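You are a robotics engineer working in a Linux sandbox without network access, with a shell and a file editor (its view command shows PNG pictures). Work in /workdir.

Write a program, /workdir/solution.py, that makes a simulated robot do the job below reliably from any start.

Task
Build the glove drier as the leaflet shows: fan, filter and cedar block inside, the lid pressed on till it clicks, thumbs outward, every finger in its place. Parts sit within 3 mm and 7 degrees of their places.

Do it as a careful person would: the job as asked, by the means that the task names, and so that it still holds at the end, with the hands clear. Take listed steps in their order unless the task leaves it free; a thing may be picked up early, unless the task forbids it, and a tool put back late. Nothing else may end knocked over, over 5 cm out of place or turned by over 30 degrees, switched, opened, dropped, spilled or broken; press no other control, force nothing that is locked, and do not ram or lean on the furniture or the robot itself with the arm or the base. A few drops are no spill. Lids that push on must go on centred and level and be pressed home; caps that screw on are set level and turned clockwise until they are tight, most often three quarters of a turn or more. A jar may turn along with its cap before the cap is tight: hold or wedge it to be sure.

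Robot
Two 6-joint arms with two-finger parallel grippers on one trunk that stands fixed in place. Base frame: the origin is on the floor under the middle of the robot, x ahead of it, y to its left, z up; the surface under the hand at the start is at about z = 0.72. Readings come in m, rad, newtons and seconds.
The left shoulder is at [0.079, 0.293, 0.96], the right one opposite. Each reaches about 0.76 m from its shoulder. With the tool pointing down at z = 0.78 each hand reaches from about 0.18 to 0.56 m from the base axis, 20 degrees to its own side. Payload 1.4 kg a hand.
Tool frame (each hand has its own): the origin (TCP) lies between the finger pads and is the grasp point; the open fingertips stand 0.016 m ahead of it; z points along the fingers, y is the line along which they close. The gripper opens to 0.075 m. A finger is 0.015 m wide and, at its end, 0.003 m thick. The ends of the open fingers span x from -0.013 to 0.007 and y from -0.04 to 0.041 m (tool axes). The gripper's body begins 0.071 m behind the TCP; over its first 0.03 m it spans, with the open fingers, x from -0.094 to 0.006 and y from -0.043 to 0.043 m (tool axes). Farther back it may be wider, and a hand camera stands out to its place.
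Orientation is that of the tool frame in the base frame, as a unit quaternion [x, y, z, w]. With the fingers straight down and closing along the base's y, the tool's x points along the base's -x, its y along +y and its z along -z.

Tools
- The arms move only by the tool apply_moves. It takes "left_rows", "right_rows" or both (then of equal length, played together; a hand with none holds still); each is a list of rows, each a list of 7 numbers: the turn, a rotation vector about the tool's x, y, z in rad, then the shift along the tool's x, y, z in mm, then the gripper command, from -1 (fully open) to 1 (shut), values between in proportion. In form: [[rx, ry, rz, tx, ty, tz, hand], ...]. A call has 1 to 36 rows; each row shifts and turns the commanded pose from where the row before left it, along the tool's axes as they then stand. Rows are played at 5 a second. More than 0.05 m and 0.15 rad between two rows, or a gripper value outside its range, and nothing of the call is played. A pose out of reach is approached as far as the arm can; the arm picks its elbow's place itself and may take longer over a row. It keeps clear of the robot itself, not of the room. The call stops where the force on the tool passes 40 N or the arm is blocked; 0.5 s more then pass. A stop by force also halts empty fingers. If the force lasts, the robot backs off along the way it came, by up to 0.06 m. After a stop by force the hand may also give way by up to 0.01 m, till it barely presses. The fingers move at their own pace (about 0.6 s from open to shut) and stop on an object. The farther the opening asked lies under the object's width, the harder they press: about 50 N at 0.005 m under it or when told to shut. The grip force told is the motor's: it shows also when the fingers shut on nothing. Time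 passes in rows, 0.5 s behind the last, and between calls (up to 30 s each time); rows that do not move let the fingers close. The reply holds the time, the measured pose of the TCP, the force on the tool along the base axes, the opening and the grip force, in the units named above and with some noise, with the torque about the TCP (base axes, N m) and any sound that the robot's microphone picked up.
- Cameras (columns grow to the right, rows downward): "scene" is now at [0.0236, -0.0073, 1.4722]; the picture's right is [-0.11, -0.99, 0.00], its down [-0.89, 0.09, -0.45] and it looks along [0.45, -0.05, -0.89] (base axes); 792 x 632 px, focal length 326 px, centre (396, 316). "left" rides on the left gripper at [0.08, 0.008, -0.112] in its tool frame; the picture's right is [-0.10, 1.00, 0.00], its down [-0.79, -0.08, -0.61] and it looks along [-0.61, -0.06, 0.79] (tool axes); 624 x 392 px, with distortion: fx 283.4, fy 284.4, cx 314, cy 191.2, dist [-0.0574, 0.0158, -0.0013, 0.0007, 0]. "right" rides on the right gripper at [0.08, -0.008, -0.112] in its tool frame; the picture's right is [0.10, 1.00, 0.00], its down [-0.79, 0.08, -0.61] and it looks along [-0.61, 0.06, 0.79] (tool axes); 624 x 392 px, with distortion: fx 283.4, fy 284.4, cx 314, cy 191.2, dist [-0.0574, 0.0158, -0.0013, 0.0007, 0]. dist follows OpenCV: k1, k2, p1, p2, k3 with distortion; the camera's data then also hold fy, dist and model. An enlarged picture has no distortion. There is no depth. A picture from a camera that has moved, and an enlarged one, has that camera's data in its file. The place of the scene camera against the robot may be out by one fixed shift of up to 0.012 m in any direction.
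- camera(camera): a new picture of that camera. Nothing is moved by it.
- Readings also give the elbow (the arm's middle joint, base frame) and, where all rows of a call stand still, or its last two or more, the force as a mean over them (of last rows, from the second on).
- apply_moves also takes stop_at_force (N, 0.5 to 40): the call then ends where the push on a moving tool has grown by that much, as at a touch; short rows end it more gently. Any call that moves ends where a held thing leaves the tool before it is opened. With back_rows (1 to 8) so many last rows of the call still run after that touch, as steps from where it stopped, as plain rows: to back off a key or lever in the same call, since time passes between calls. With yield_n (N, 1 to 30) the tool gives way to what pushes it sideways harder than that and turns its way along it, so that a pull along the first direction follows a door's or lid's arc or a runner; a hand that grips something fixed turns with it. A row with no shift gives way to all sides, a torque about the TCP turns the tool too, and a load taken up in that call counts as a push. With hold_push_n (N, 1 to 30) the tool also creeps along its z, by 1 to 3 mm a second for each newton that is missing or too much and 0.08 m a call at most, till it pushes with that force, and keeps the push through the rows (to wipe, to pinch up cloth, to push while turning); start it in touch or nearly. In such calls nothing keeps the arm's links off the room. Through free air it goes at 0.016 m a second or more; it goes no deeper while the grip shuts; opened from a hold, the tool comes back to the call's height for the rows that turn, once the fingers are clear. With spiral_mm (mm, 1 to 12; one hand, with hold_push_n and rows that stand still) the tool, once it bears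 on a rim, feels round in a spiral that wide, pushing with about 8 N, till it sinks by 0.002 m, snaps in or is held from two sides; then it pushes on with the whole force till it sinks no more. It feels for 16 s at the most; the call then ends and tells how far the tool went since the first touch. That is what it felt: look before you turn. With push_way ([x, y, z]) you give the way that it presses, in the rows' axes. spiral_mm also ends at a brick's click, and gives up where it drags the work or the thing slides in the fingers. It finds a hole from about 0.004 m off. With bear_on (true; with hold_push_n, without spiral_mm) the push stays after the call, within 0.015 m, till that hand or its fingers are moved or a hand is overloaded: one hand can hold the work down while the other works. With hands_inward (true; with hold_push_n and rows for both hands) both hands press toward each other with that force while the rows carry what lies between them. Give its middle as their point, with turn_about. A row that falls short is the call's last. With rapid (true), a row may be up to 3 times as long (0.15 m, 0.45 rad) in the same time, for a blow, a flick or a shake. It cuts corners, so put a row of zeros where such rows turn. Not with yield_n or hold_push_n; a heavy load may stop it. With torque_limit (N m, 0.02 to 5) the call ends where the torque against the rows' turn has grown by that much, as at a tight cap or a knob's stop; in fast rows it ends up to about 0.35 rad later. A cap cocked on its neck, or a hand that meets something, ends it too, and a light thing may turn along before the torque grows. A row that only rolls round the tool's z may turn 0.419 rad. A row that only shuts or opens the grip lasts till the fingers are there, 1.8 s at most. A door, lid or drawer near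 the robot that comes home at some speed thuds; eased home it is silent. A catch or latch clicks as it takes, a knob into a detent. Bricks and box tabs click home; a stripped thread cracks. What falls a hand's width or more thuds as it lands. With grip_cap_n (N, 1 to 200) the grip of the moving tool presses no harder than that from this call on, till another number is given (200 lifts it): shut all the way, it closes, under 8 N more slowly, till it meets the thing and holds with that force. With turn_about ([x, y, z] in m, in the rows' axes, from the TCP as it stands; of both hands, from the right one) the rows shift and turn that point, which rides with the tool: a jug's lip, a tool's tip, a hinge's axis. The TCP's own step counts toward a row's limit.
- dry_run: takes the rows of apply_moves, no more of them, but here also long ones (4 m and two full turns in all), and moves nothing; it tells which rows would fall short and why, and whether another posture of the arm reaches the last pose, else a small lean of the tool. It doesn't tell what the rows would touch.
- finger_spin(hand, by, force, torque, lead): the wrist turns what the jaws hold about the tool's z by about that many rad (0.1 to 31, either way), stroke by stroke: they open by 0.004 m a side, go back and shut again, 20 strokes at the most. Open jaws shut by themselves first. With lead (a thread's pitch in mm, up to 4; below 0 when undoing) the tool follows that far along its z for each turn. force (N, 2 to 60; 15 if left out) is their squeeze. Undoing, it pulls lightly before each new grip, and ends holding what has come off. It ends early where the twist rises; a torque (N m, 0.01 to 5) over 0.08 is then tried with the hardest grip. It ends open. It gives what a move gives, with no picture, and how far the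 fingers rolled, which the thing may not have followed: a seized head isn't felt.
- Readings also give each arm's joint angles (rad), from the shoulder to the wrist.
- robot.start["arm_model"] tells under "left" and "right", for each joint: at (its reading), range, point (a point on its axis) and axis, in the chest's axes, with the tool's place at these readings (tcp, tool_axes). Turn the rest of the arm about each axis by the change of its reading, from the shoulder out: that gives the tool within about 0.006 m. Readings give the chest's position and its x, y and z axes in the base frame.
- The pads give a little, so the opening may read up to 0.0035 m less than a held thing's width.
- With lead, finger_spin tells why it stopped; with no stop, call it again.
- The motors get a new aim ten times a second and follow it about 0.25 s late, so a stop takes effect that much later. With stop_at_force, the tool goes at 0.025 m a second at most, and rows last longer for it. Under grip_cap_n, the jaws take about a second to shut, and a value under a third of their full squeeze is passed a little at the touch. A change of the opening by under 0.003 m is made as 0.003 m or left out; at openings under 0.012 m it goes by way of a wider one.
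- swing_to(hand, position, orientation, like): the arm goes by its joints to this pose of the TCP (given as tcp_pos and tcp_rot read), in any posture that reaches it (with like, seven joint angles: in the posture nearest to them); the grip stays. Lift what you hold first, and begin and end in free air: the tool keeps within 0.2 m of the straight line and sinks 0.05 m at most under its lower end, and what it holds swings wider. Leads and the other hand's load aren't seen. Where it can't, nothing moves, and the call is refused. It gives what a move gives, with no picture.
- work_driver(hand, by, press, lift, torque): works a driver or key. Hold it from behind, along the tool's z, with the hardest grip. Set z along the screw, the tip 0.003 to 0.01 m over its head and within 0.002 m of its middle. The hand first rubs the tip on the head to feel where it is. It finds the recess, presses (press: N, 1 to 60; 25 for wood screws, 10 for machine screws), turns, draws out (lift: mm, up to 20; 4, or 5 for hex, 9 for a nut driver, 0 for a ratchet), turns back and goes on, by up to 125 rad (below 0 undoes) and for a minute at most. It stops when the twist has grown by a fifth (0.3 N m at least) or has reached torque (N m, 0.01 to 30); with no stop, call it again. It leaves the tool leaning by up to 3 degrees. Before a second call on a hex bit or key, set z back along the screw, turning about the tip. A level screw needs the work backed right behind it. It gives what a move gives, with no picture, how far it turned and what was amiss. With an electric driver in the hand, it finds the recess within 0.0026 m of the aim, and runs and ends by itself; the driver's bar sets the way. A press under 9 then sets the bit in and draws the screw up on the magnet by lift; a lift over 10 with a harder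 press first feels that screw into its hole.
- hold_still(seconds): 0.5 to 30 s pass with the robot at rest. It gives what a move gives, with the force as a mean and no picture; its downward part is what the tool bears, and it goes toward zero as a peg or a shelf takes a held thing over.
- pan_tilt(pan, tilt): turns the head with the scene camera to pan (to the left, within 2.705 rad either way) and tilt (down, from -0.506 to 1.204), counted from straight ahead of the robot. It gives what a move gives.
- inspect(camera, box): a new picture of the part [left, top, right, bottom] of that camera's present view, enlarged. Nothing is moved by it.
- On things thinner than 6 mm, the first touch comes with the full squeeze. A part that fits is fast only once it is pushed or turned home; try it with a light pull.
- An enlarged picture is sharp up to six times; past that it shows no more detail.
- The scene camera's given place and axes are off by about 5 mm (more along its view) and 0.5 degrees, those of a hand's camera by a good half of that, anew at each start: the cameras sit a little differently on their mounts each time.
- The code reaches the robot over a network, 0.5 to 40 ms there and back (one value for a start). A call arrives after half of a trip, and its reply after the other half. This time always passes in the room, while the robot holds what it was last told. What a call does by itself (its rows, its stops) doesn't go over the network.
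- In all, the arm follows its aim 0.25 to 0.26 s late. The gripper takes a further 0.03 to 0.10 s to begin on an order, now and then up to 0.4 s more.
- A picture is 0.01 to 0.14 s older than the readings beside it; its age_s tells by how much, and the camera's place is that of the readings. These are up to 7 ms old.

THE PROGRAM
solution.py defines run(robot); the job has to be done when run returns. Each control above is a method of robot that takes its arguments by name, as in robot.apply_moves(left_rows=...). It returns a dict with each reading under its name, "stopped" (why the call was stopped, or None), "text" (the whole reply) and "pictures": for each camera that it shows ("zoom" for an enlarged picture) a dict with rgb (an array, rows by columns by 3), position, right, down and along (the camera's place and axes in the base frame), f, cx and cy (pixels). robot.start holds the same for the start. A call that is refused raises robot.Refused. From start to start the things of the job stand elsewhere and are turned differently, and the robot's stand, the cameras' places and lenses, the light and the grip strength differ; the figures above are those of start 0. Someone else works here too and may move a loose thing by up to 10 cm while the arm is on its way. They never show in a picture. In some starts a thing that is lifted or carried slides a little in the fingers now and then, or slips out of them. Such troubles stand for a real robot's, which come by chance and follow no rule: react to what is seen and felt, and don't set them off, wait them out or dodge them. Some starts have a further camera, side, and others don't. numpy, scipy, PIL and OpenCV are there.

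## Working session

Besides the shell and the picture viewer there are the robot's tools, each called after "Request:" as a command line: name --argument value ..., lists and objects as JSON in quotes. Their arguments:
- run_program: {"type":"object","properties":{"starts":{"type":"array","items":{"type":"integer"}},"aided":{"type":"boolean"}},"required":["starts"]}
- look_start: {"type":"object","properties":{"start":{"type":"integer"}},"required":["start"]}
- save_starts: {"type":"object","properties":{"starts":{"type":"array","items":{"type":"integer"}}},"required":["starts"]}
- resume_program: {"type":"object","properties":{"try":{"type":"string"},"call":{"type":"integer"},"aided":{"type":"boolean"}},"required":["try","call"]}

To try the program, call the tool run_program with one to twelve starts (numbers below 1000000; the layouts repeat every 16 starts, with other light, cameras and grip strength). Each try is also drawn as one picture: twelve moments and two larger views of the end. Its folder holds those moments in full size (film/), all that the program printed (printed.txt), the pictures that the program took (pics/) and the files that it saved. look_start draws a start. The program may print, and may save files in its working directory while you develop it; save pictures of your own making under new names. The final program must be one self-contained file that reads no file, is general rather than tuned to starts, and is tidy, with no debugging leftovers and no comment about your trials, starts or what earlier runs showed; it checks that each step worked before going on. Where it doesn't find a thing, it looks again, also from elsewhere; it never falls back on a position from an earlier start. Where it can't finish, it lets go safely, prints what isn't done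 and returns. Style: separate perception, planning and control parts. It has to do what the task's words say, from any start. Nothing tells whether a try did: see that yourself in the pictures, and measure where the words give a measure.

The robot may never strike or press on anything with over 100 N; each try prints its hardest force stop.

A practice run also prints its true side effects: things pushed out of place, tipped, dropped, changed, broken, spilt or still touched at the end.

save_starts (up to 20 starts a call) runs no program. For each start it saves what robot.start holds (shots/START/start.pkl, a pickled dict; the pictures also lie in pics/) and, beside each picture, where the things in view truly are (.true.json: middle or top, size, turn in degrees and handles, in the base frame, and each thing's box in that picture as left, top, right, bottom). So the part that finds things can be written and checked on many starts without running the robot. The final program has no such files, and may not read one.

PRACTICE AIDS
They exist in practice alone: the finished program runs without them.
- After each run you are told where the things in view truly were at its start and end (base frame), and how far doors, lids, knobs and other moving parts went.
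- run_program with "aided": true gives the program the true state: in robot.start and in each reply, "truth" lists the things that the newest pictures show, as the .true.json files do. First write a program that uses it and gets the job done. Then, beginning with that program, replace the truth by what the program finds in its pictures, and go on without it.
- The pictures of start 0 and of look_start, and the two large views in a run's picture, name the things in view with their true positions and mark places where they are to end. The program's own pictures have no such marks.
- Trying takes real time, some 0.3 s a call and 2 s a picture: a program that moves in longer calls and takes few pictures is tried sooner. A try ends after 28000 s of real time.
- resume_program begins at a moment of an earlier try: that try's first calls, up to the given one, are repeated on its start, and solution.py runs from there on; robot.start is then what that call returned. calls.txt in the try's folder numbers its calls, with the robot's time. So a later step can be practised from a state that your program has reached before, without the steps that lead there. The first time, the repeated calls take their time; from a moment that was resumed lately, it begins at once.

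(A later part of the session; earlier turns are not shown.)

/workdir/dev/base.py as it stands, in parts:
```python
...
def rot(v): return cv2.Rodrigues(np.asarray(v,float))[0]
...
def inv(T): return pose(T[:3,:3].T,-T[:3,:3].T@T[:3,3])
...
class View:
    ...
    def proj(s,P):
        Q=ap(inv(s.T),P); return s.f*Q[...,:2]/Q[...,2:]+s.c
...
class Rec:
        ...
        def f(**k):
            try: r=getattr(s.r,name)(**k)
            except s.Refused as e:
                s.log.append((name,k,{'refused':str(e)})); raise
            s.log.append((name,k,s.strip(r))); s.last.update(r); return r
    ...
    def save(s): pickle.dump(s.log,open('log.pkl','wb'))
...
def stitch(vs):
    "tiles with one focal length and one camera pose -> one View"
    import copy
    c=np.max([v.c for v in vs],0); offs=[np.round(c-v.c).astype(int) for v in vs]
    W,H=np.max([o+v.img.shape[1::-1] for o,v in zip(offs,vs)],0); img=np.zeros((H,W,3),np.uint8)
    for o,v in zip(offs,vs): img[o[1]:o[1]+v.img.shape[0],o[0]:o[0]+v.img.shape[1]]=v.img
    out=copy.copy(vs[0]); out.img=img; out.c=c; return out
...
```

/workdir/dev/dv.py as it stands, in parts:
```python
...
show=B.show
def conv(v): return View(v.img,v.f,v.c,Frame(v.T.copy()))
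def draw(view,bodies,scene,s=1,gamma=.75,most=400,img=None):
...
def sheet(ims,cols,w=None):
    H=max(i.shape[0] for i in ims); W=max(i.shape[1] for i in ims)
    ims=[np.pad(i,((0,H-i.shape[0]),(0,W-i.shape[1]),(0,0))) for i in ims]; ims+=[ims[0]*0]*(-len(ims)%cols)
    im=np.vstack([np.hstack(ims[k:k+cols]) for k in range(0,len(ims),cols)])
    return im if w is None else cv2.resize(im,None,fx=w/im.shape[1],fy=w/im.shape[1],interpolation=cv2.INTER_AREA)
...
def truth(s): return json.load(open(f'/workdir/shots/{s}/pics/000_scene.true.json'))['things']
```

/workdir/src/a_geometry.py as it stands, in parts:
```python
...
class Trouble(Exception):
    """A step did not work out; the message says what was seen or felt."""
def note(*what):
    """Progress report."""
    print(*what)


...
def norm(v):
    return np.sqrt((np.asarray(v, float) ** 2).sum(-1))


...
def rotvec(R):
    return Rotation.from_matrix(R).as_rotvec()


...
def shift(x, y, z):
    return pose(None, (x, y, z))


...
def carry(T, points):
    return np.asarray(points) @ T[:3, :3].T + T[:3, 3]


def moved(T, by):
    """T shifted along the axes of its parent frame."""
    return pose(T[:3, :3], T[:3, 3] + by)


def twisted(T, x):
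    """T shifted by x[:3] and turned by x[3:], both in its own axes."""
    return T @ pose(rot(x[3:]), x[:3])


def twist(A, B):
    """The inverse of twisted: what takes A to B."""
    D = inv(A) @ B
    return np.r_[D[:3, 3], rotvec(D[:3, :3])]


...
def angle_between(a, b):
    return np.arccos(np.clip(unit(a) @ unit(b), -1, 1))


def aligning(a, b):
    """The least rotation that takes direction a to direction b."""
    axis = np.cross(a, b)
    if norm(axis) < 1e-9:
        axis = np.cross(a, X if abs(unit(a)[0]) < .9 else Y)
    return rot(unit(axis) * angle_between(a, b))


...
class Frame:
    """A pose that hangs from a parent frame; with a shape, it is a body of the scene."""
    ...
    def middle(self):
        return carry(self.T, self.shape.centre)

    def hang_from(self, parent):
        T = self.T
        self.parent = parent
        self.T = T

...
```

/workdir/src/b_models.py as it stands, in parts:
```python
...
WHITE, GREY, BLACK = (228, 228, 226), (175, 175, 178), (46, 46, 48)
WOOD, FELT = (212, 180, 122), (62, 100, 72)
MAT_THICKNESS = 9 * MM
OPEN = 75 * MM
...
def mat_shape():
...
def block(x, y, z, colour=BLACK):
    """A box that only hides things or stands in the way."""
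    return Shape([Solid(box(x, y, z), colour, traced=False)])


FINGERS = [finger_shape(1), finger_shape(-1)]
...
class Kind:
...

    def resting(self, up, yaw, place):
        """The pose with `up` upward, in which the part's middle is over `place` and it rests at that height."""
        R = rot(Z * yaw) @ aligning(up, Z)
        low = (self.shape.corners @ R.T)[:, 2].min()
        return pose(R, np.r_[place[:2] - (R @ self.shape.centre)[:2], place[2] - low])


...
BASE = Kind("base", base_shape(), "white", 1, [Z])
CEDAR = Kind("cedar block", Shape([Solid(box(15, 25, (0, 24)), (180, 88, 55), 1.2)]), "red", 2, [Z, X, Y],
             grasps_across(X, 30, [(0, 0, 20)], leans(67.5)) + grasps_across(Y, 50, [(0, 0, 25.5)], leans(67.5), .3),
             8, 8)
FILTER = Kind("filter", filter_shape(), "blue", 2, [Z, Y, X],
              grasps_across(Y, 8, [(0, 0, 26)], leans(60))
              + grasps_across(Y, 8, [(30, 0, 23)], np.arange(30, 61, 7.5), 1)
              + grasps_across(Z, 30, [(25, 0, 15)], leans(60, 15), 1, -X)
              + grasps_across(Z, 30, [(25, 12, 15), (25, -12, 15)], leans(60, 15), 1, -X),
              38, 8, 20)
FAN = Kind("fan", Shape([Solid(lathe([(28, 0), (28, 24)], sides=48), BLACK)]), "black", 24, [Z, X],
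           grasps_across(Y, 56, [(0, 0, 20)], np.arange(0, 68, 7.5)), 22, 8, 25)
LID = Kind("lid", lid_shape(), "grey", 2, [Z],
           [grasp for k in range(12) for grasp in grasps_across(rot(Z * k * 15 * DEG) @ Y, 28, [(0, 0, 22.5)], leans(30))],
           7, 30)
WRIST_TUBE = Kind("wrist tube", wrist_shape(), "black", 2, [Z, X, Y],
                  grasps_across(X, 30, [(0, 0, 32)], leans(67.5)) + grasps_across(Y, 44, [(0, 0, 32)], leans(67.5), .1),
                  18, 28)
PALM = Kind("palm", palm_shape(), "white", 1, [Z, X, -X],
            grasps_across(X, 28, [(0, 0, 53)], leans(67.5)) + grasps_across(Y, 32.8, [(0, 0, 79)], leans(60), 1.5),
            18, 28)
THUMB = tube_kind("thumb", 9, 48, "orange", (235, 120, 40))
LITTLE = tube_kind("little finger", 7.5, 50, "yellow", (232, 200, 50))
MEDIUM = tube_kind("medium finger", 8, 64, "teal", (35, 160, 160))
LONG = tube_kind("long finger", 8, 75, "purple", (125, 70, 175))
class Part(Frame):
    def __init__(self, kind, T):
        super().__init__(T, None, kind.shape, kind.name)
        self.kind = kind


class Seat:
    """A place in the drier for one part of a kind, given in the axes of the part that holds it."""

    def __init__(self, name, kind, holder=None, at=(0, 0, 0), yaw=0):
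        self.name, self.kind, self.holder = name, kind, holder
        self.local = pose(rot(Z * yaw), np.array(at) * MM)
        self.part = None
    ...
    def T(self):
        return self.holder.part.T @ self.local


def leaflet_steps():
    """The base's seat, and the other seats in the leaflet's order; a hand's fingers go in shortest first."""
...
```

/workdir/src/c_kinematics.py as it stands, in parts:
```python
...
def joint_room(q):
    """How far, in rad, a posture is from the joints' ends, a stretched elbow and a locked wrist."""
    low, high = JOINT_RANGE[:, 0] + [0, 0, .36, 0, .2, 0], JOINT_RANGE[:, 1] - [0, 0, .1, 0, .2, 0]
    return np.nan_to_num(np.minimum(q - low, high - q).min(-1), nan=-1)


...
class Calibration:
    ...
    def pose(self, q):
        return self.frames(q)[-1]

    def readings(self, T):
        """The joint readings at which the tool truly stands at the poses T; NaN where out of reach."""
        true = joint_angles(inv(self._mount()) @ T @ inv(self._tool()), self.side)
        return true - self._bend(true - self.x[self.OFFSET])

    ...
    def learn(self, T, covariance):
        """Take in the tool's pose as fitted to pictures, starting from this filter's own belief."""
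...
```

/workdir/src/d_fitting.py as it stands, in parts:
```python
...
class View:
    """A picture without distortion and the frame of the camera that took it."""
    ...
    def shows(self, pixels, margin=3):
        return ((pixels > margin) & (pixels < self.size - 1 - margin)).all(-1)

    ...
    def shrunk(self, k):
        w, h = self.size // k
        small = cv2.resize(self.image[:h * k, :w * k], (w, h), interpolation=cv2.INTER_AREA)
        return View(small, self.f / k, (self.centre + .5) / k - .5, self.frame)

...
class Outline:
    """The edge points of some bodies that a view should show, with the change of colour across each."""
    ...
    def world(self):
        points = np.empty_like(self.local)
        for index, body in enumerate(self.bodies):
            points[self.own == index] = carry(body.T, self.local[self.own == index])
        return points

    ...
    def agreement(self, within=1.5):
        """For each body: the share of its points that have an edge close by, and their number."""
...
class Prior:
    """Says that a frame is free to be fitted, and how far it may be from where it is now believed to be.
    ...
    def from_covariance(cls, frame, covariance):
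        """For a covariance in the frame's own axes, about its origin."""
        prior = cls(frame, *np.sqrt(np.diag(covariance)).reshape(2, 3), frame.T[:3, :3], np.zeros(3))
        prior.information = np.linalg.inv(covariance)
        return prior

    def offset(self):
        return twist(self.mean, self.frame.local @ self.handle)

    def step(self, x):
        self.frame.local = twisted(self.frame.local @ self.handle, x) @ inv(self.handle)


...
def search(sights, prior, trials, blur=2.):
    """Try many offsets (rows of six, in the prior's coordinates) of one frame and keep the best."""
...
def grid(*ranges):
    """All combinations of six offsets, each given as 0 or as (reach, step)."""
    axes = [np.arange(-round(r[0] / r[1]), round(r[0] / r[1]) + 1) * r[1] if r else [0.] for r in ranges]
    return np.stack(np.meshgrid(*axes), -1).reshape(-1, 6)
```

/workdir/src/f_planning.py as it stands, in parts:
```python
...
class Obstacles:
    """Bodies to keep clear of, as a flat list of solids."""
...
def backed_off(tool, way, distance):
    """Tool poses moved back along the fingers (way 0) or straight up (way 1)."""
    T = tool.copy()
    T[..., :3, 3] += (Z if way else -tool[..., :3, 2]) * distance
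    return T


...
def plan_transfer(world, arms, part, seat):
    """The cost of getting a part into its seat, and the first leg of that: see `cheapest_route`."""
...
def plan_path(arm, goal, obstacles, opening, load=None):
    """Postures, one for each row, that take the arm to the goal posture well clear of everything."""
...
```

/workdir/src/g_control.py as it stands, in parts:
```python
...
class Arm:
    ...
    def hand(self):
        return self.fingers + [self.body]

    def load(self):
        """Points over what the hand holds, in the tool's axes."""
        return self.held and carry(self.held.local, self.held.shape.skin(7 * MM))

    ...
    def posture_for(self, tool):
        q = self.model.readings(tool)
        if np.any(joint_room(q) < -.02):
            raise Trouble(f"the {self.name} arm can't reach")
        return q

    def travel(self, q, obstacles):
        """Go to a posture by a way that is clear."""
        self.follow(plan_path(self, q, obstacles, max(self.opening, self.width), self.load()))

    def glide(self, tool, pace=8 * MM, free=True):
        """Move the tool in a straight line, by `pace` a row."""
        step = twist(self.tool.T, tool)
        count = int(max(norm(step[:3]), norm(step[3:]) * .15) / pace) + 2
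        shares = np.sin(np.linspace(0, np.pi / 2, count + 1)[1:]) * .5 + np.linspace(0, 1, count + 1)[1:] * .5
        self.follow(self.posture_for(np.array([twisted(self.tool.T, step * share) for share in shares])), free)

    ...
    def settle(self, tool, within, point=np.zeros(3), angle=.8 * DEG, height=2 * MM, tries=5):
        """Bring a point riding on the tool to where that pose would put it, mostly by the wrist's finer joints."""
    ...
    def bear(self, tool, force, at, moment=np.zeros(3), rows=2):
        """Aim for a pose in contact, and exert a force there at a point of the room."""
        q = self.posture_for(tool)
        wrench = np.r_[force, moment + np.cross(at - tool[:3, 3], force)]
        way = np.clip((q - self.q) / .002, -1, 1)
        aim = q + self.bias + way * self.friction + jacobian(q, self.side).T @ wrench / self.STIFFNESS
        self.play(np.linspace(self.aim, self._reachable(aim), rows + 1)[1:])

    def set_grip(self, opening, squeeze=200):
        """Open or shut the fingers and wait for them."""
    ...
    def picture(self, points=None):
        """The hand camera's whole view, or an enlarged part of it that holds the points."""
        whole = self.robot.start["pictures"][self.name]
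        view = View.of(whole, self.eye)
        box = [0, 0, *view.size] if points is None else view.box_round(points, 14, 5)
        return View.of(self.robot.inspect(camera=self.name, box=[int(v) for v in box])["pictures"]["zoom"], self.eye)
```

```bash
cd /workdir && cat > src/e1_world.py <<'EOF'
# ======================================================================================
# Perception: what is known of the table, and looks with a hand's camera
# ======================================================================================

class World:
    """Everything on and round the table, in the robot's base frame."""

    def __init__(self):
        self.mat = Frame(shift(.45, 0, .729), None, mat_shape(), "mat")
        self.table = Frame(None, self.mat, block((-272, 600), 596, (-40, -9), WOOD), "table")
        self.fixtures = [Frame(None, None, block((-300, 150), 407, (820, 893)), "the robot's plate")]
        self.fixtures += [Frame(None, self.mat, block((-700, 700), (side * 600, side * 700), (-700, 900), GREY), "wall")
                          for side in (1, -1)]
        self.parts = []

    def bodies(self):
        return [self.mat, self.table] + self.fixtures + self.parts

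    def ground(self, point):
        """The height of the mat or the table under a point."""
        local = carry(inv(self.mat.T), point)[:2]
        on_mat = ((local > self.mat.shape.low[:2]) & (local < self.mat.shape.high[:2])).all()
        return self.mat.T[2, 3] - (0 if on_mat else MAT_THICKNESS)

    def lies_flat(self, part):
        up = part.T[2, :3]
        height = carry(part.T, part.shape.corners)[:, 2].min() - self.ground(part.middle)
        return abs(height) < 1.5 * MM and part.kind.off_rest(up) < 1.5 * DEG

    def loose_prior(self, part, place=3 * MM, angle=4 * DEG):
        if self.lies_flat(part):
            return Prior(part, (place, place, .4 * MM), (.4 * DEG, .4 * DEG, angle))
        return Prior(part, place, angle)


def corners_of(*bodies):
    return np.vstack([carry(body.T, body.shape.corners) for body in bodies])


def locate_eye(arm, views):
    """Fit the camera's place on the gripper to views of the fingers, each given with their opening."""
    sights = []
    for view, width in views:
        fingers = [Frame(shift(0, side * width / 2, 0), arm.tool, shape) for side, shape in zip((1, -1), FINGERS)]
        sights.append((view, fingers, fingers + [arm.body]))
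    prior = Prior(arm.eye, 3 * MM, .004, arm.tool.T[:3, :3])
    search(sights, prior, grid((7 * MM, .7 * MM), (7 * MM, .7 * MM), (6 * MM, 1.5 * MM), 0, 0, 0), 1.5)
    fit(sights, [prior], (5, 3, 2, 1.5))


def look(world, arm, focus=None, priors=()):
    """Fit the tool's pose, and the frames of the priors, to what the hand's camera shows.

    With `focus` points, an enlarged picture of them is used too. Returns for each body the
    share of its outline that was found and the number of points tried.
    """
    wide = arm.picture()
    scene, traced = world.bodies() + arm.hand(), [world.mat] + world.parts
    sights = [(wide, traced, scene)]
    if focus is not None:
        sights.append((arm.picture(focus), traced, scene))
    spins = {prior.frame: prior.frame.local for prior in priors if prior.frame in world.parts}
    tool = Prior.from_covariance(arm.tool, arm.model.covariance())
    doubt = tool.sigma[3:].max() + tool.sigma[:3].max() / .25
    if doubt > .02:
        reach = min(2.5 * doubt, .16)
        search([(wide, [body for body in traced if body is not arm.held], scene)],
               Prior(arm.tool, .01, doubt, arm.eye.T[:3, :3], arm.eye.local[:3, 3]),
               grid(0, 0, 0, (reach, .012), (reach, .012), (reach * .7, .03)), 3.)
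        fit(sights[:1], [tool], (6, 6, 5), 100)
    fit(sights[:1], [tool, *priors], (5, 3), 100)
    covariance = fit(sights, [tool, *priors], (5, 3, 2, 1.3), 160)
    for part, before in spins.items():
        part.keep_spin(before)
    found = np.array([Outline(*sight, 160).agreement(1.3 * np.sqrt(sight[0].f / wide.f)) for sight in sights])
    counts = found[..., 1].sum(0)
    shares = found.prod(-1).sum(0) / np.maximum(counts, 1)
    if shares @ counts > .5 * counts.sum():
        arm.model.learn(arm.tool.T, covariance[:6, :6])
    arm.tool.T = arm.model.pose(arm.q)
    return dict(zip(traced, zip(shares, counts)))
EOF
python3 - <<'EOF'
p='/workdir/src/b_models.py'; s=open(p).read()
s=s.replace('''    def resting(self, up, yaw, place):''','''    def off_rest(self, up):
        """The angle between a direction in the part's axes and the nearest that is upward when it rests."""
        if self.round:
            up = np.array([norm(up[:2]), 0, up[2]])
        return min(angle_between(up, sign * rest) for rest in self.ups for sign in (1, -1))

    def resting(self, up, yaw, place):''')
s=s.replace('''        self.kind = kind


class Seat''','''        self.kind = kind

    def keep_spin(self, before):
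        """Take back a round part's turn about its own axis since it stood at `before`: no picture tells it."""
        if self.kind.round:
            self.local = pose(aligning(before[:3, 2], self.local[:3, 2]) @ before[:3, :3], self.local[:3, 3])


class Seat''')
open(p,'w').write(s)
EOF
cat > src/h_job.py <<'EOF'
# ======================================================================================
# The job
# ======================================================================================

class Builder:
    def __init__(self, robot):
        self.robot, self.world = robot, World()
        self.arms = [Arm(robot, name) for name in SIDES]
        self.base_seat, self.steps = leaflet_steps()

    @property
    def base(self):
        return self.base_seat.part

    def obstacles(self, arm):
        others = [body for other in self.arms if other is not arm for body in other.hand()]
        return Obstacles([body for body in self.world.bodies() if body is not arm.held] + others)

    def park(self, arm):
        arm.opening = OPEN
        arm.travel(arm.rest, self.obstacles(arm))

    def calibrate(self, arm):
        """Learn where the camera sits on the gripper, and how the arm differs from its readings."""
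        for k, (x, y, z, yaw, lean) in enumerate([(-.13, .08, .17, -.3, .1), (-.04, .1, .19, -.5, .6),
                                                  (-.12, .28, .15, 1., .1), (-.11, .2, .15, -1.3, .15)]):
            R = rot(Y * -lean) @ rot(Z * yaw * arm.side) @ DOWNWARD
            q = arm.model.readings(pose(R, carry(self.world.mat.T, (x, y * arm.side, z))))
            if joint_room(q) < .03:
                continue
            arm.travel(q, self.obstacles(arm))
            if k == 0:
                views = [(arm.picture(), arm.width)]
                arm.set_grip(25 * MM)
                views.append((arm.picture(carry(arm.tool.T, box(.02, .03, (-.04, .02)))), arm.width))
                locate_eye(arm, views)
                arm.set_grip(OPEN)
            look(self.world, arm)
        self.park(arm)

    def pick(self, part, visit):
        arm, grasp = visit.arm, visit.grasp
        part.T = part.T @ visit.symmetry
        arm.opening = visit.opening
        arm.travel(arm.posture_for(backed_off(part.T @ grasp.T, visit.way, visit.STAND_OFF)), self.obstacles(arm))
        share, count = look(self.world, arm, corners_of(part), [self.world.loose_prior(part)])[part]
        if share < .45:
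            raise Trouble(f"the {part.name} isn't where it was")
        tool = part.T @ grasp.T
        arm.glide(backed_off(tool, visit.way, 30 * MM))
        arm.settle(backed_off(tool, visit.way, 28 * MM), 2 * MM, height=5 * MM, tries=2)
        arm.glide(backed_off(tool, visit.way, 2 * MM), 6 * MM)
        arm.settle(tool, 1.2 * MM, angle=1.2 * DEG, height=1.5 * MM, tries=3)
        arm.set_grip(0, part.kind.squeeze)
        if not -4.5 * MM < arm.width - grasp.width < 2.5 * MM:
            raise Trouble(f"the fingers shut to {arm.width / MM:.0f} mm on the {part.name}")
        off = twist(tool, arm.tool.T) * [1, 0, 1, 0, 1, 0]
        part.parent, part.local, arm.held = arm.tool, inv(twisted(grasp.T, off)), part
        arm.glide(moved(arm.tool.T, 25 * MM * Z), 6 * MM)

    def in_hand_prior(self, arm, loose=1.):
        return Prior(arm.held, np.array([1.5, .7, 1.5]) * MM * loose, np.array([1, 2.5, 1]) * DEG * loose,
                     arm.tool.T[:3, :3], inv(arm.held.local)[:3, 3])

    def look_at_seat(self, arm, seat, loose=1.):
        part, holder = arm.held, seat.holder.part
        priors = [self.in_hand_prior(arm, loose), Prior(self.base, (MM, MM, .1 * MM), (.02 * DEG, .02 * DEG, .4 * DEG))]
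        if holder is not self.base:
            priors.append(Prior(holder, .3 * MM, .3 * DEG))
        focus = np.vstack([corners_of(part), carry(seat.T, box(.02, .02, (-.005, .02)))])
        return look(self.world, arm, focus, priors)

    def insert(self, seat, visit):
        arm, part, kind = visit.arm, visit.arm.held, seat.kind

        def tool_at(gap):
            return seat.T @ shift(0, 0, gap) @ visit.symmetry @ inv(part.local)

        def state():
            D = inv(seat.T) @ part.T @ inv(visit.symmetry)
            return D[:3, 3], rotvec(D[:3, :3])

        def log(tag, *more):
            p, w = state()
            note(f"  {tag:8s} t={arm.reply['clock']:.0f}", (p / MM).round(1), (w / DEG).round(1), arm.reply[arm.name + '_wrist_force'],
                 round(arm.width / MM, 1), *more, [l for l in arm.reply['text'].split('\n') if not l.startswith(('left', 'right', 'chest', 'head', 'clock'))] or '')

        def see(loose):
            found = self.look_at_seat(arm, seat, loose)
            log("look", np.round(found[part], 2), np.round(found[seat.holder.part], 2))

        arm.travel(arm.posture_for(tool_at(kind.sinks + 15 * MM)), self.obstacles(arm))
        log("arrive")
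        see(1.)
        arm.glide(tool_at(kind.sinks + 6 * MM), 4 * MM)
        log("glide")
        ok = arm.settle(tool_at(kind.sinks + 4 * MM), .6 * MM, part.local[:3, 3], .6 * DEG)
        log("settle", ok)
        see(.3)
        ok = arm.settle(tool_at(kind.sinks + 2.5 * MM), .5 * MM, part.local[:3, 3], .6 * DEG, 1.5 * MM)
        log("settle", ok)
        arm.glide(tool_at(kind.sinks - 4 * MM), 3 * MM, False)
        log("enter")
        see(.3)
        force, last = 0., state()[0][2]
        for _ in range(40):
            gap = state()[0][2]
            arm.bear(tool_at(gap - 2.5 * MM), -seat.T[:3, 2] * force, part.T[:3, 3])
            log("bear", round(force, 1))
            gained = gap - state()[0][2]
            if gained < .8 * MM:
                if force >= kind.push:
                    break
                force = min(force * 1.4 + 1.5, kind.push)
            elif gained > 3 * MM:
                force *= .6
        see(.5)
        arm.bear(arm.tool.T, np.zeros(3), part.T[:3, 3], rows=3)
        log("relax")
        see(.5)
        self.let_go(visit)
        part.T = part.T @ inv(visit.symmetry)
        part.hang_from(seat.holder.part)
        seat.part = part
        found = look(self.world, arm, corners_of(part), [Prior(part, 1 * MM, 1 * DEG), Prior(self.base, (MM, MM, .1 * MM), (.02 * DEG, .02 * DEG, .4 * DEG))])
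        note("  seated", (twist(seat.T, part.T) * 1000).round(1), found[part])

    def let_go(self, visit):
        arm, part = visit.arm, visit.arm.held
        part.hang_from(None)
        arm.held = None
        arm.set_grip(min(visit.opening, visit.grasp.width + 10 * MM))
        arm.glide(backed_off(arm.tool.T, visit.way, visit.STAND_OFF), 6 * MM)

    def do(self, seat):
        used = [step.part for step in self.steps]
        plans = [(plan_transfer(self.world, self.arms, part, seat), part) for part in self.world.parts
                 if part.kind is seat.kind and part not in used]
        (cost, (first, stop, second)), part = min(plans, key=lambda plan: plan[0][0])
        note(seat.name, first.arm.name, "cost", round(cost, 2), "stop" if stop is not None else "", "grasp z", first.grasp.T[:3, 2].round(2), "y", first.grasp.T[:3, 1].round(2), first.opening, first.way, second.opening, second.way)
        self.pick(part, first)
        self.insert(seat, second)
        self.park(first.arm)
EOF
cat > dev/shim.py <<'EOF'
# dev harness: logging, overlay pictures, truth-based world
import sys; sys.path.insert(0,'/workdir/dev')
import dv,os,traceback
from dv import *
LOG=open('log.txt','a',buffering=1)
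dv.note=lambda *a:print(*a,file=LOG)
_look=dv.look; _pic=Arm.picture; PICS=[]; N=[0]
def pic(self,points=None):
    v=_pic(self,points); PICS.append(v); return v
Arm.picture=pic
def look2(world,arm,focus=None,priors=()):
    PICS.clear(); T0=arm.tool.T; t=time.time(); r=_look(world,arm,focus,priors); N[0]+=1
    os.makedirs('ov',exist_ok=True); tr=[world.mat]+world.parts
    show(sheet([draw(v,tr,world.bodies()+arm.hand(),most=160) for v in PICS],2),f'ov/{N[0]:03d}.jpg')
    a=np.array(list(r.values())); dv.note(f'    [look {N[0]} {arm.name}] tool',(twist(T0,arm.tool.T)*1000).round(1),'agree',round(a[:,0]@a[:,1]/a[:,1].sum(),2),*[f'{p.frame.name}{(p.offset()*1000).round(1)}' for p in priors[:1]],f'{time.time()-t:.1f}s')
    return r
dv.look=look2
TK={'glove drier base':BASE,'fan wheel':FAN,'air filter':FILTER,'cedar block':CEDAR,'wrist tube':WRIST_TUBE,'drier palm':PALM,'little finger tube':LITTLE,'medium finger tube':MEDIUM,'long finger tube':LONG,'thumb tube':THUMB}
def true_world(b,s):
    w=b.world; T=truth(s); w.mat.T=shift(*T[0]['centre'][:2],.729)
    for t in T:
        k=TK[t['name']]; R=rot(Z*(t['yaw']+(90 if k in(BASE,FILTER) else -90))*DEG); w.parts.append(Part(k,pose(R,np.array(t['centre'])-R@k.shape.centre)))
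    b.base_seat.part=w.parts[0]; w.parts.append(Part(LID,moved(w.mat.T,(-.156,0,.0072))))
    w.fixtures.append(Frame(None,w.mat,block((185,400),600,(-9,250),WHITE),'leaflet'))
def scene_fit(b,rb):
    rb.pan_tilt(pan=0.,tilt=1.05); w=b.world; tiles=[]
    v=B.View(rb.camera(camera='scene')['pictures']['scene'])
    uv=v.proj(np.array([[x,y,z] for x in (.16,.70) for y in (-.62,.58) for z in (.72,.80)])); lo=np.maximum(uv.min(0).astype(int),0); hi=np.minimum(uv.max(0),(792,632))
    for y in range(lo[1],int(hi[1])-10,105):
        for x in range(lo[0],int(hi[0])-10,132): x=int(min(x,660)); tiles.append(B.View(rb.inspect(camera='scene',box=[x,y,x+132,y+105])['pictures']['zoom']))
    v=conv(B.stitch(tiles)); sm=v.shrunk(4); p=Prior(v.frame,.012,.01); W=[w.mat,w.table]+w.parts; st=[w.mat,b.base]
    search([(sm,st,W)],p,grid((.03,.003),(.03,.003),0,0,0,(.015,.005))); fit([(sm,st,W)],[p]); fit([(v,st,W)],[p],(4,2,1.3))
    for q in w.parts[1:]:
        p=Prior(q,(.008,.008,.0001),(.001,.001,.05))
        if q.kind is LID: search([(sm,[q],W)],p,grid((.05,.003),(.05,.003),0,0,0,(.12,.03)))
        fit([(v,[q],W)],[p])
    return v
EOF
cat > solution.py <<'EOF'
import sys; sys.path.insert(0,'/workdir/dev')
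from shim import *
def run(robot):
    rb=B.Rec(robot)
    try:
        b=Builder(rb); true_world(b,0)
        for arm in b.arms: b.park(arm)
        scene_fit(b,rb)
        for arm in b.arms: b.calibrate(arm); dv.note('eye',arm.eye.local[:3,3],'bias',arm.bias,'fr',arm.friction)
        for seat in b.steps[:13]: b.do(seat)
    finally: rb.save()
EOF
mkdir -p /tmp/w && cd /tmp/w && cat > /workdir/dev/p1.py <<'EOF'
from shim import *
class Fake:
    start=pickle.load(open('/workdir/shots/0/start.pkl','rb'))
b=Builder(Fake); true_world(b,0); print(len(HAND_POINTS))
for seat in b.steps[:13]:
    used=[s.part for s in b.steps]; t=time.time()
    plans=[(plan_transfer(b.world,b.arms,p,seat),p) for p in b.world.parts if p.kind is seat.kind and p not in used]
    (cost,(f,stop,s)),part=min(plans,key=lambda p:p[0][0]); t1=time.time()
    tool=seat.T@s.symmetry@s.grasp.T
    print(seat.name,f.arm.name,[round(p[0][0],2) for p in plans],stop is not None,'z',f.grasp.T[:3,2].round(2),f.opening,f.way,s.opening,s.way,f.arm.model.readings(tool).round(2),round(t1-t,2),end=' ')
    f.arm.q=f.arm.rest; print(len(plan_path(f.arm,f.arm.posture_for(backed_off(part.T@f.symmetry@f.grasp.T,f.way,.045)),b.obstacles(f.arm),f.opening)),round(time.time()-t1,2))
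    part.T=seat.T; seat.part=part
EOF
PYTHONPATH=/workdir/dev python3 /workdir/dev/p1.py
```

```text
Traceback (most recent call last):
  File "/workdir/dev/p1.py", line 1, in <module>
    from shim import *
  File "/workdir/dev/shim.py", line 3, in <module>
    import dv,os,traceback
  File "/workdir/dev/dv.py", line 4, in <module>
    import base as B
  File "/workdir/dev/base.py", line 1, in <module>
    import numpy as np, cv2, pickle, json, time
ModuleNotFoundError: No module named 'cv2'
```

```bash
cd /tmp/w && python3 /workdir/dev/p1.py
```

```text
1171
cedar block right [np.float64(2.9)] False z [ 0.5   0.   -0.87] 0.068 0 0.068 0 [0.82 1.16 0.92 0.68 1.94 0.74] 0.51 14 0.01
filter right [np.float64(0.05)] False z [ 0.13  0.   -0.99] 0.026000000000000002 0 0.026000000000000002 0 [0.47 1.   1.2  0.83 1.63 0.47] 0.03 13 0.01
fan left [np.float64(0.43)] False z [-0.13  0.   -0.99] 0.07400000000000001 0 0.07400000000000001 0 [-0.6   1.22  0.78  1.06  1.47 -0.86] 1.36 18 0.01
lid left [np.float64(0.08)] False z [-0.11 -0.07 -0.99] 0.046 0 0.046 0 [-0.59  1.16  0.75  1.18  1.45 -1.11] 0.04 29 0.02
left wrist tube right [np.float64(2.51), np.float64(1.36)] False z [ 0.   -0.5  -0.87] 0.048 0 0.048 0 [ 0.67  1.06  0.92  0.82  1.17 -0.83] 0.47 23 0.12
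right wrist tube left [np.float64(5.18)] True z [ 0.   -0.13 -0.99] 0.034999999999999996 0 0.048 0 [-0.64  1.11  0.84  1.12  1.68 -2.22] 1.99 11 0.01
left palm left [np.float64(0.2), np.float64(2.11)] False z [ 0.   -0.26 -0.97] 0.046 0 0.046 0 [-0.51  0.8   1.12  1.09  1.8   1.05] 0.05 14 0.03
right palm right [np.float64(1.05)] False z [ 0.   -0.13 -0.99] 0.046 0 0.046 0 [ 0.55  0.88  0.98  1.21  1.46 -1.02] 0.03 21 0.01
left thumb left [np.float64(0.67)] False z [ 0.  0. -1.] 0.036000000000000004 0 0.036000000000000004 0 [-0.28  0.69  1.26  1.18  1.57 -1.59] 1.47 11 0.01
left little finger right [np.float64(inf), np.float64(3.66)] False z [-0.5   0.   -0.87] 0.033 0 0.033 0 [0.46 0.93 0.89 1.2  1.06 1.8 ] 4.4 18 0.01
left ring finger left [np.float64(1.07), np.float64(5.88), np.float64(1.07)] False z [-0.38  0.   -0.92] 0.034 0 0.034 0 [-0.49  0.74  1.01  1.2   1.92  1.05] 2.96 21 0.01
left index finger left [np.float64(5.55), np.float64(0.59)] False z [-0.38  0.   -0.92] 0.034 0 0.034 0 [-0.42  0.53  1.37  0.87  1.71  0.34] 0.69 24 0.2
left middle finger left [np.float64(1.48), np.float64(3.59)] False z [-0.5   0.   -0.87] 0.034 0 0.034 0 [-0.4   0.63  1.17  1.12  2.05  1.12] 1.17 23 0.02
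```

```bash
cd /workdir && python3 - <<'EOF'
p='/workdir/src/h_job.py'; s=open(p).read()
s=s[:s.index('    def do(self, seat):')]+'''    def set_down(self, T, visit):
        """Stand the held part on the mat."""
        arm, part = visit.arm, visit.arm.held

        def tool_at(height):
            return moved(T, height * Z) @ visit.symmetry @ inv(part.local)

        arm.travel(arm.posture_for(tool_at(20 * MM)), self.obstacles(arm))
        look(self.world, arm, corners_of(part), [self.in_hand_prior(arm)])
        arm.glide(tool_at(5 * MM), 4 * MM)
        arm.settle(tool_at(3 * MM), 3 * MM, part.local[:3, 3], .8 * DEG)
        arm.glide(tool_at(-1.5 * MM), 2 * MM, False)
        self.let_go(visit)

    def do(self, seat):
        used = [step.part for step in self.steps]
        parts = sorted((part for part in self.world.parts if part.kind is seat.kind and part not in used), key=lambda part: -part.middle[1])
        while seat.part is None:
            for part in parts:
                cost, leg = plan_transfer(self.world, self.arms, part, seat)
                if leg:
                    break
            first, stop, second = leg
            note(seat.name, first.arm.name, "cost", round(cost, 2), "stop" if stop is not None else "", "grasp z", first.grasp.T[:3, 2].round(2), "y", first.grasp.T[:3, 1].round(2), first.opening, first.way, second.opening, second.way)
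            self.pick(part, first)
            if stop is None:
                self.insert(seat, second)
            else:
                self.set_down(stop, second)
            self.park(first.arm)
'''
open(p,'w').write(s)
EOF
```

```text
(no output)
```

Request:
run_program --starts '[0]'

```text
start 0: the program crashed; ended at 163 s after 140 calls; force stops 0; side effects: none; picture: runs/010_start0/film.png
truly, at the start (base frame, m): glove drier base middle [0.47, 0.0, 0.752], turned -90.0 degrees; fan wheel middle [0.417, 0.377, 0.741], turned 118.0 degrees; air filter middle [0.407, -0.45, 0.743], turned -176.0 degrees; cedar block middle [0.262, -0.438, 0.741], turned -174.0 degrees; wrist tube middle [0.248, 0.256, 0.758], turned 47.0 degrees; drier palm middle [0.303, 0.202, 0.768], turned 180.0 degrees; little finger tube middle [0.615, 0.081, 0.745], turned -97.0 degrees; medium finger tube middle [0.33, 0.286, 0.761], turned 118.0 degrees; long finger tube middle [0.525, 0.195, 0.766], turned -90.0 degrees; medium finger tube middle [0.589, -0.013, 0.752], turned 60.0 degrees; thumb tube middle [0.302, 0.339, 0.753], turned 152.0 degrees; wrist tube middle [0.254, -0.376, 0.758], turned 45.0 degrees; drier palm middle [0.392, -0.288, 0.768], turned 68.0 degrees; little finger tube middle [0.422, -0.165, 0.754], turned 26.0 degrees; medium finger tube middle [0.575, 0.128, 0.761], turned -97.0 degrees; long finger tube middle [0.525, -0.395, 0.766], turned -90.0 degrees
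truly, at the end (base frame, m): glove drier base middle [0.47, 0.0, 0.752], turned -90.0 degrees; fan wheel middle [0.417, 0.377, 0.741], turned 118.0 degrees; air filter middle [0.477, -0.079, 0.772], turned -89.0 degrees; cedar block middle [0.469, 0.089, 0.753], turned -90.0 degrees; wrist tube middle [0.248, 0.256, 0.758], turned 47.0 degrees; drier palm middle [0.303, 0.202, 0.768], turned 180.0 degrees; little finger tube middle [0.615, 0.081, 0.745], turned -97.0 degrees; medium finger tube middle [0.33, 0.286, 0.761], turned 118.0 degrees; long finger tube middle [0.525, 0.195, 0.766], turned -90.0 degrees; medium finger tube middle [0.589, -0.013, 0.752], turned 60.0 degrees; thumb tube middle [0.302, 0.339, 0.753], turned 152.0 degrees; wrist tube middle [0.254, -0.376, 0.758], turned 45.0 degrees; drier palm middle [0.392, -0.288, 0.768], turned 68.0 degrees; little finger tube middle [0.422, -0.165, 0.754], turned 26.0 degrees; medium finger tube middle [0.575, 0.128, 0.761], turned -97.0 degrees; long finger tube middle [0.525, -0.395, 0.766], turned -90.0 degrees
Traceback (most recent call last):
  File "solution.py", line 10, in run
    for seat in b.steps[:13]: b.do(seat)
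                              ~~~~^^^^^^
  File "/workdir/src/h_job.py", line 161, in do
    self.insert(seat, second)
    ~~~~~~~~~~~^^^^^^^^^^^^^^
  File "/workdir/src/h_job.py", line 125, in insert
    found = look(self.world, arm, corners_of(part), [Prior(part, 1 * MM, 1 * DEG), Prior(self.base, (MM, MM, .1 * MM), (.02 * DEG, .02 * DEG, .4 * DEG))])
  File "/workdir/dev/shim.py", line 12, in look2
    PICS.clear(); T0=arm.tool.T; t=time.time(); r=_look(world,arm,focus,priors); N[0]+=1
                                                  ~~~~~^^^^^^^^^^^^^^^^^^^^^^^^
  File "/workdir/src/e1_world.py", line 71, in look
    fit(sights[:1], [tool, *priors], (5, 3), 100)
    ~~~^^^^^^^^^^^^^^^^^^^^^^^^^^^^^^^^^^^^^^^^^^
  File "/workdir/src/d_fitting.py", line 249, in fit
    g[6 * k:6 * k + 6] = -prior.information @ prior.offset()
                                              ~~~~~~~~~~~~^^
  File "/workdir/src/d_fitting.py", line 209, in offset
    return twist(self.mean, self.frame.local @ self.handle)
  File "/workdir/src/a_geometry.py", line 80, in twist
    return np.r_[D[:3, 3], rotvec(D[:3, :3])]
                           ~~~~~~^^^^^^^^^^^
  File "/workdir/src/a_geometry.py", line 40, in rotvec
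    return Rotation.from_matrix(R).as_rotvec()
           ~~~~~~~~~~~~~~~~~~~~^^^
  File "scipy/spatial/transform/_rotation.pyx", line 1143, in scipy.spatial.transform._rotation.Rotation.from_matrix
ValueError: Non-positive determinant (left-handed or null coordinate frame) in rotation matrix 0: [[ 2.4579e+31  9.9935e+29 -9.0506e+32]
 [ 9.9935e+29  4.0633e+28 -3.6799e+31]
 [-9.0506e+32 -3.6799e+31  3.3327e+34]].
```

```bash
cd /workdir && cat runs/010_start0/log.txt | cut -c1-200
```

```text
    [look 1 left] tool [-0.5  2.6  1.1 -5.9  8.2 19.5] agree 0.85 1.2s
    [look 2 left] tool [ 1.2 -1.2 -1.2  0.3  3.   8.1] agree 0.91 0.8s
    [look 3 left] tool [ 1.8  0.   0.1  6.7  8.1 -0.3] agree 0.93 0.7s
    [look 4 left] tool [ 1.2  1.2 -0.7  4.1 -2.1 -3.4] agree 0.87 0.9s
eye [ 0.0854  0.0071 -0.1126] bias [ 0.0014  0.0014 -0.0011 -0.0014 -0.0004  0.0006] fr [0.0061 0.0172 0.0137 0.0127 0.0093 0.0107]
    [look 5 right] tool [-0.2 -8.7  1.2 22.6 47.6  8.3] agree 0.89 1.0s
    [look 6 right] tool [ 0.7  3.2 -0.1 -9.2  4.3 -3.7] agree 0.91 0.7s
    [look 7 right] tool [ 2.6 -0.5  0.7 -8.2  2.8  2. ] agree 0.81 0.7s
    [look 8 right] tool [ 0.5 -1.  -0.3 -0.5 -4.7  1.5] agree 0.83 0.8s
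eye [ 0.0807 -0.0061 -0.1144] bias [-0.0012 -0.0011 -0.0011 -0.0006  0.0016 -0.0015] fr [0.005  0.0171 0.0142 0.0122 0.0098 0.0111]
cedar block right cost 2.62  grasp z [ 0.38  0.   -0.92] y [0. 1. 0.] 0.068 0 0.068 0
    [look 9 right] tool [ 0.5  2.   1.5 -3.5  7.1 -0.1] agree 0.74 cedar block[ 0.1 -0.8 -0.8 -9.4  0.7 -2.1] 1.0s
  arrive   t=78 [ 1.7  2.3 27.3] [ 0.5 -0.5 -0. ] [-1.5, -2.2, 1.1] 49.0 
    [look 10 right] tool [-0.  -1.3  0.   1.8  6.9 -4.8] agree 0.86 cedar block[-1.5 -0.   0.1 -8.1 60.8  3.8] 1.1s
  look     t=78 [ 0.6  1.4 27.7] [0.8 3.4 0.2] [-1.5, -2.2, 1.1] 49.0 [  0.8 282. ] [  0.87 320.  ] 
  glide    t=80 [ 0.5 -1.4  9.6] [-0.4  0.3 -0.2] [4.3, 4.7, 0.5] 49.0 
  settle   t=85 [-3.2 -2.9  7.6] [-0.5  0.5  0. ] [-1.8, -0.7, 0.5] 49.0 False 
    [look 11 right] tool [-0.2  0.8 -0.3 -4.  -0.4  1. ] agree 0.82 cedar block[-0.1  0.  -0.2  1.2  5.1 -1.9] 1.0s
  look     t=85 [-3.4 -1.7  8.1] [-0.4  0.8  0.1] [-1.8, -0.7, 0.5] 49.0 [  0.86 212.  ] [  0.74 221.  ] 
  settle   t=90 [ 3.7  3.8 15.6] [ 0.6 -0.7 -0. ] [0.2, 0.4, 0.4] 49.0 False 
  enter    t=92 [3.7 3.9 9.9] [ 0.8 -0.8  0. ] [1.5, 0.4, -0.7] 49.0 
    [look 12 right] tool [-1.  -0.6 -0.4  0.5  0.4  0.9] agree 0.79 cedar block[-0.2  0.   0.2 -0.3  2.4  0.2] 1.0s
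  look     t=92 [ 5.1  3.4 10.6] [ 0.8 -0.6 -0.1] [1.5, 0.4, -0.7] 49.0 [  0.73 280.  ] [  0.77 265.  ] 
  bear     t=93 [2.4 0.5 8.2] [ 0.3 -0.2 -0.1] [4.1, 4.5, -0.7] 49.0 0.0 
  bear     t=94 [ 1.4 -0.4  7. ] [ 0.2 -0.1 -0.1] [-0.5, -2.7, -0.2] 49.0 0.0 
  bear     t=95 [ 1.5 -0.3  6.7] [ 0.2 -0.1 -0.1] [-3.0, -4.3, 0.8] 49.0 0.0 
  bear     t=96 [2.  0.9 6.7] [ 0.4 -0.3 -0.1] [-1.1, -1.4, 2.3] 49.0 1.5 
  bear     t=97 [1.3 1.3 6.1] [ 0.3 -0.3  0. ] [1.9, 1.7, 3.4] 49.0 3.6 
  bear     t=98 [1.2 1.4 5.1] [ 0.1 -0.2  0. ] [0.8, 1.6, 7.4] 49.0 6.5 
  bear     t=99 [1.3 1.8 5.5] [ 0.2 -0.3  0. ] [0.9, 2.4, 7.9] 49.0 6.5 
  bear     t=100 [0.9 1.8 5.2] [ 0.2 -0.2  0. ] [1.6, 3.0, 8.6] 49.0 8 
    [look 13 right] tool [-1.5 -1.  -0.6  3.4 -4.5  0.3] agree 0.8 cedar block[ 0.1 -0.  -0.2 -0.6  0.8 -0.7] 1.1s
  look     t=100 [1.8 0.7 6.6] [ 0.  -0.4 -0.1] [1.6, 3.0, 8.6] 49.0 [  0.86 218.  ] [  0.73 225.  ] 
  relax    t=102 [3.  0.3 8.2] [-0.1 -0.8 -0.1] [-2.0, -3.2, -0.8] 49.0 
    [look 14 right] tool [ 1.   0.7  0.6 -1.1  3.3 -1. ] agree 0.8 cedar block[ 0.   0.   0.  -0.5  0.4 -0.2] 1.0s
  look     t=102 [2.2 1.  7.2] [-0.1 -0.6 -0.1] [-2.0, -3.2, -0.8] 49.0 [  0.85 216.  ] [  0.73 236.  ] 
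    [look 15 right] tool [ 1.  -0.   1.1 -0.3  3.8 -0.7] agree 0.77 cedar block[-1.9 -0.5 -3.5  3.5 14.1  2.4] 1.1s
  seated [ 0.2  0.6  3.7  2.4  4.1 -0.2] (np.float64(0.627208480565371), np.float64(286.0))
filter right cost 0.05  grasp z [ 0.13  0.   -0.99] y [0. 1. 0.] 0.026000000000000002 0 0.026000000000000002 0
    [look 16 right] tool [ 0.3 -0.4  0.6 -0.5  4.2  0.8] agree 0.73 filter[ -3.6   3.    0.7 -12.  174.   78.6] 0.9s
  arrive   t=131 [ 1.6  1.3 58. ] [ 0.3 -0.5 -0.1] [1.6, 0.1, 1.0] 7.5 
    [look 17 right] tool [-0.1  0.7  0.1  5.   4.2  1.4] agree 0.77 filter[ 0.1 -0.  -0.3 16.4 56.6 17.6] 1.3s
  look     t=131 [ 0.3  0.6 58.1] [-0.7  3.  -1.3] [1.6, 0.1, 1.0] 7.5 [  0.62 320.  ] [  0.9 320. ] 
  glide    t=133 [ 0.  -0.5 43.1] [-0.3  0.3 -0.1] [3.3, 2.4, -1.0] 7.5 
  settle   t=133 [ 0.  -0.5 43.1] [-0.3  0.3 -0.1] [3.3, 2.4, -1.0] 7.5 True 
    [look 18 right] tool [-0.2  0.2 -0.6 -2.  -1.1  1.3] agree 0.76 filter[-0.1 -0.  -0.  -1.3 -1.5 -0.4] 1.1s
  look     t=133 [ 0.6 -0.3 43.7] [-0.1  0.2 -0. ] [3.3, 2.4, -1.0] 7.5 [  0.64 320.  ] [  0.85 320.  ] 
  settle   t=139 [ 0.5  0.3 40.3] [ 0.  -0.2 -0. ] [-1.1, -1.0, 2.5] 7.5 False 
  enter    t=140 [ 0.6  0.2 38.6] [ 0.  -0.2 -0. ] [-2.5, -1.2, 4.7] 7.5 
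    [look 19 right] tool [-1.  -0.  -2.   1.1 -5.6 -0.7] agree 0.75 filter[ -0.4  -0.1  -0.3  -3.5 -21.8  -2.6] 1.2s
  look     t=140 [ 2.3  0.5 41.4] [ 0.1 -1.7  0.1] [-2.5, -1.2, 4.7] 7.5 [  0.64 320.  ] [  0.86 320.  ] 
  bear     t=142 [ 3.3  1.2 44.2] [ 0.2 -1.2  0. ] [-3.9, -1.5, 0.7] 7.5 0.0 
  bear     t=142 [ 3.1  1.2 44.2] [ 0.1 -0.8  0. ] [-3.5, -0.9, 1.1] 7.5 1.5 
  bear     t=144 [ 2.7  1.4 43.8] [-0.  -0.4  0. ] [-3.3, -1.2, 2.7] 7.5 3.6 
  bear     t=144 [ 0.8  0.5 40.6] [-0.1 -0.2  0. ] [2.0, 2.2, 3.6] 7.7 6.5 
  bear     t=145 [ 0.1  0.5 37.7] [ 0.1 -0.2  0. ] [1.0, 0.7, 4.5] 7.5 3.9 
  bear     t=146 [ 0.6  0.6 37.4] [ 0.  -0.2  0. ] [-4.6, -1.0, 4.9] 7.5 3.9 
  bear     t=147 [-1.7 -0.4 31.8] [-0.2  0.4  0. ] [-1.9, 0.7, 5.6] 7.7 7.0 
  bear     t=148 [-1.5 -0.4 28.9] [-0.2  0.3  0. ] [0.4, 1.1, 5.4] 7.7 4.2 
  bear     t=149 [-2.1 -0.7 27. ] [-0.1  0.3  0. ] [-2.4, -0.1, 4.9] 7.5 4.2 
  bear     t=150 [-2.  -0.7 24.9] [-0.2  0.4  0. ] [-4.6, -2.2, 4.1] 7.5 4.2 
  bear     t=151 [-2.1 -0.8 22.8] [-0.3  0.6  0. ] [-4.1, -2.1, 5.2] 7.7 4.2 
  bear     t=152 [-1.8 -0.7 22.4] [-0.3  0.5 -0. ] [-0.4, 0.2, 3.8] 7.5 4.2 
  bear     t=153 [-1.8 -0.5 18. ] [-0.1  0.2  0. ] [3.0, 1.4, 6.4] 7.5 7.4 
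  bear     t=154 [-1.5 -0.5 17.4] [-0.2  0.4  0. ] [-5.4, -1.9, 5.4] 7.5 4.4 
  bear     t=155 [-2.9 -1.1 15.4] [-0.2  0.5  0. ] [2.3, 1.0, 10.9] 7.5 7.7 
  bear     t=156 [-1.5 -0.4 16.4] [-0.2  0.5  0. ] [-3.2, -1.8, 10.2] 7.5 7.7 
  bear     t=157 [-2.1 -0.8 15.8] [-0.3  0.6  0. ] [3.4, 1.1, 8.1] 7.5 8 
    [look 20 right] tool [0. 0. 0. 0. 0. 0.] agree 0.39 filter[  0.1  -0.1   0.3 -14.9 -15.3 -29.3] 1.6s
  look     t=157 [ -1.2 -19.2  26.2] [ 0.3 -0.3  1. ] [3.4, 1.1, 8.1] 7.5 [  0.17 320.  ] [  0.18 320.  ] 
  relax    t=158 [ -1.9 -19.   27.7] [ 0.3 -0.3  1.1] [-2.4, -0.5, 0.9] 7.5 
    [look 21 right] tool [-0.2  1.4  0.3 -2.3 -2.1  0. ] agree 0.52 filter[ -0.1   0.2   0.  -10.   -2.1   0.1] 1.5s
  look     t=158 [ 5.2585e+76  1.6461e+75 -1.9271e+78] [ 1.  -0.6  1.3] [-2.4, -0.5, 0.9] 7.5 [  0.2 320. ] [0. 0.] 
```

```bash
cd /workdir/runs/010_start0 && python3 -c "
import cv2,numpy as np
ims=[cv2.imread(f'ov/{k:03d}.jpg') for k in (10,15,18,20)]
cv2.imwrite('/tmp/a.png',np.vstack(ims))"
```

```text
(no output)
```

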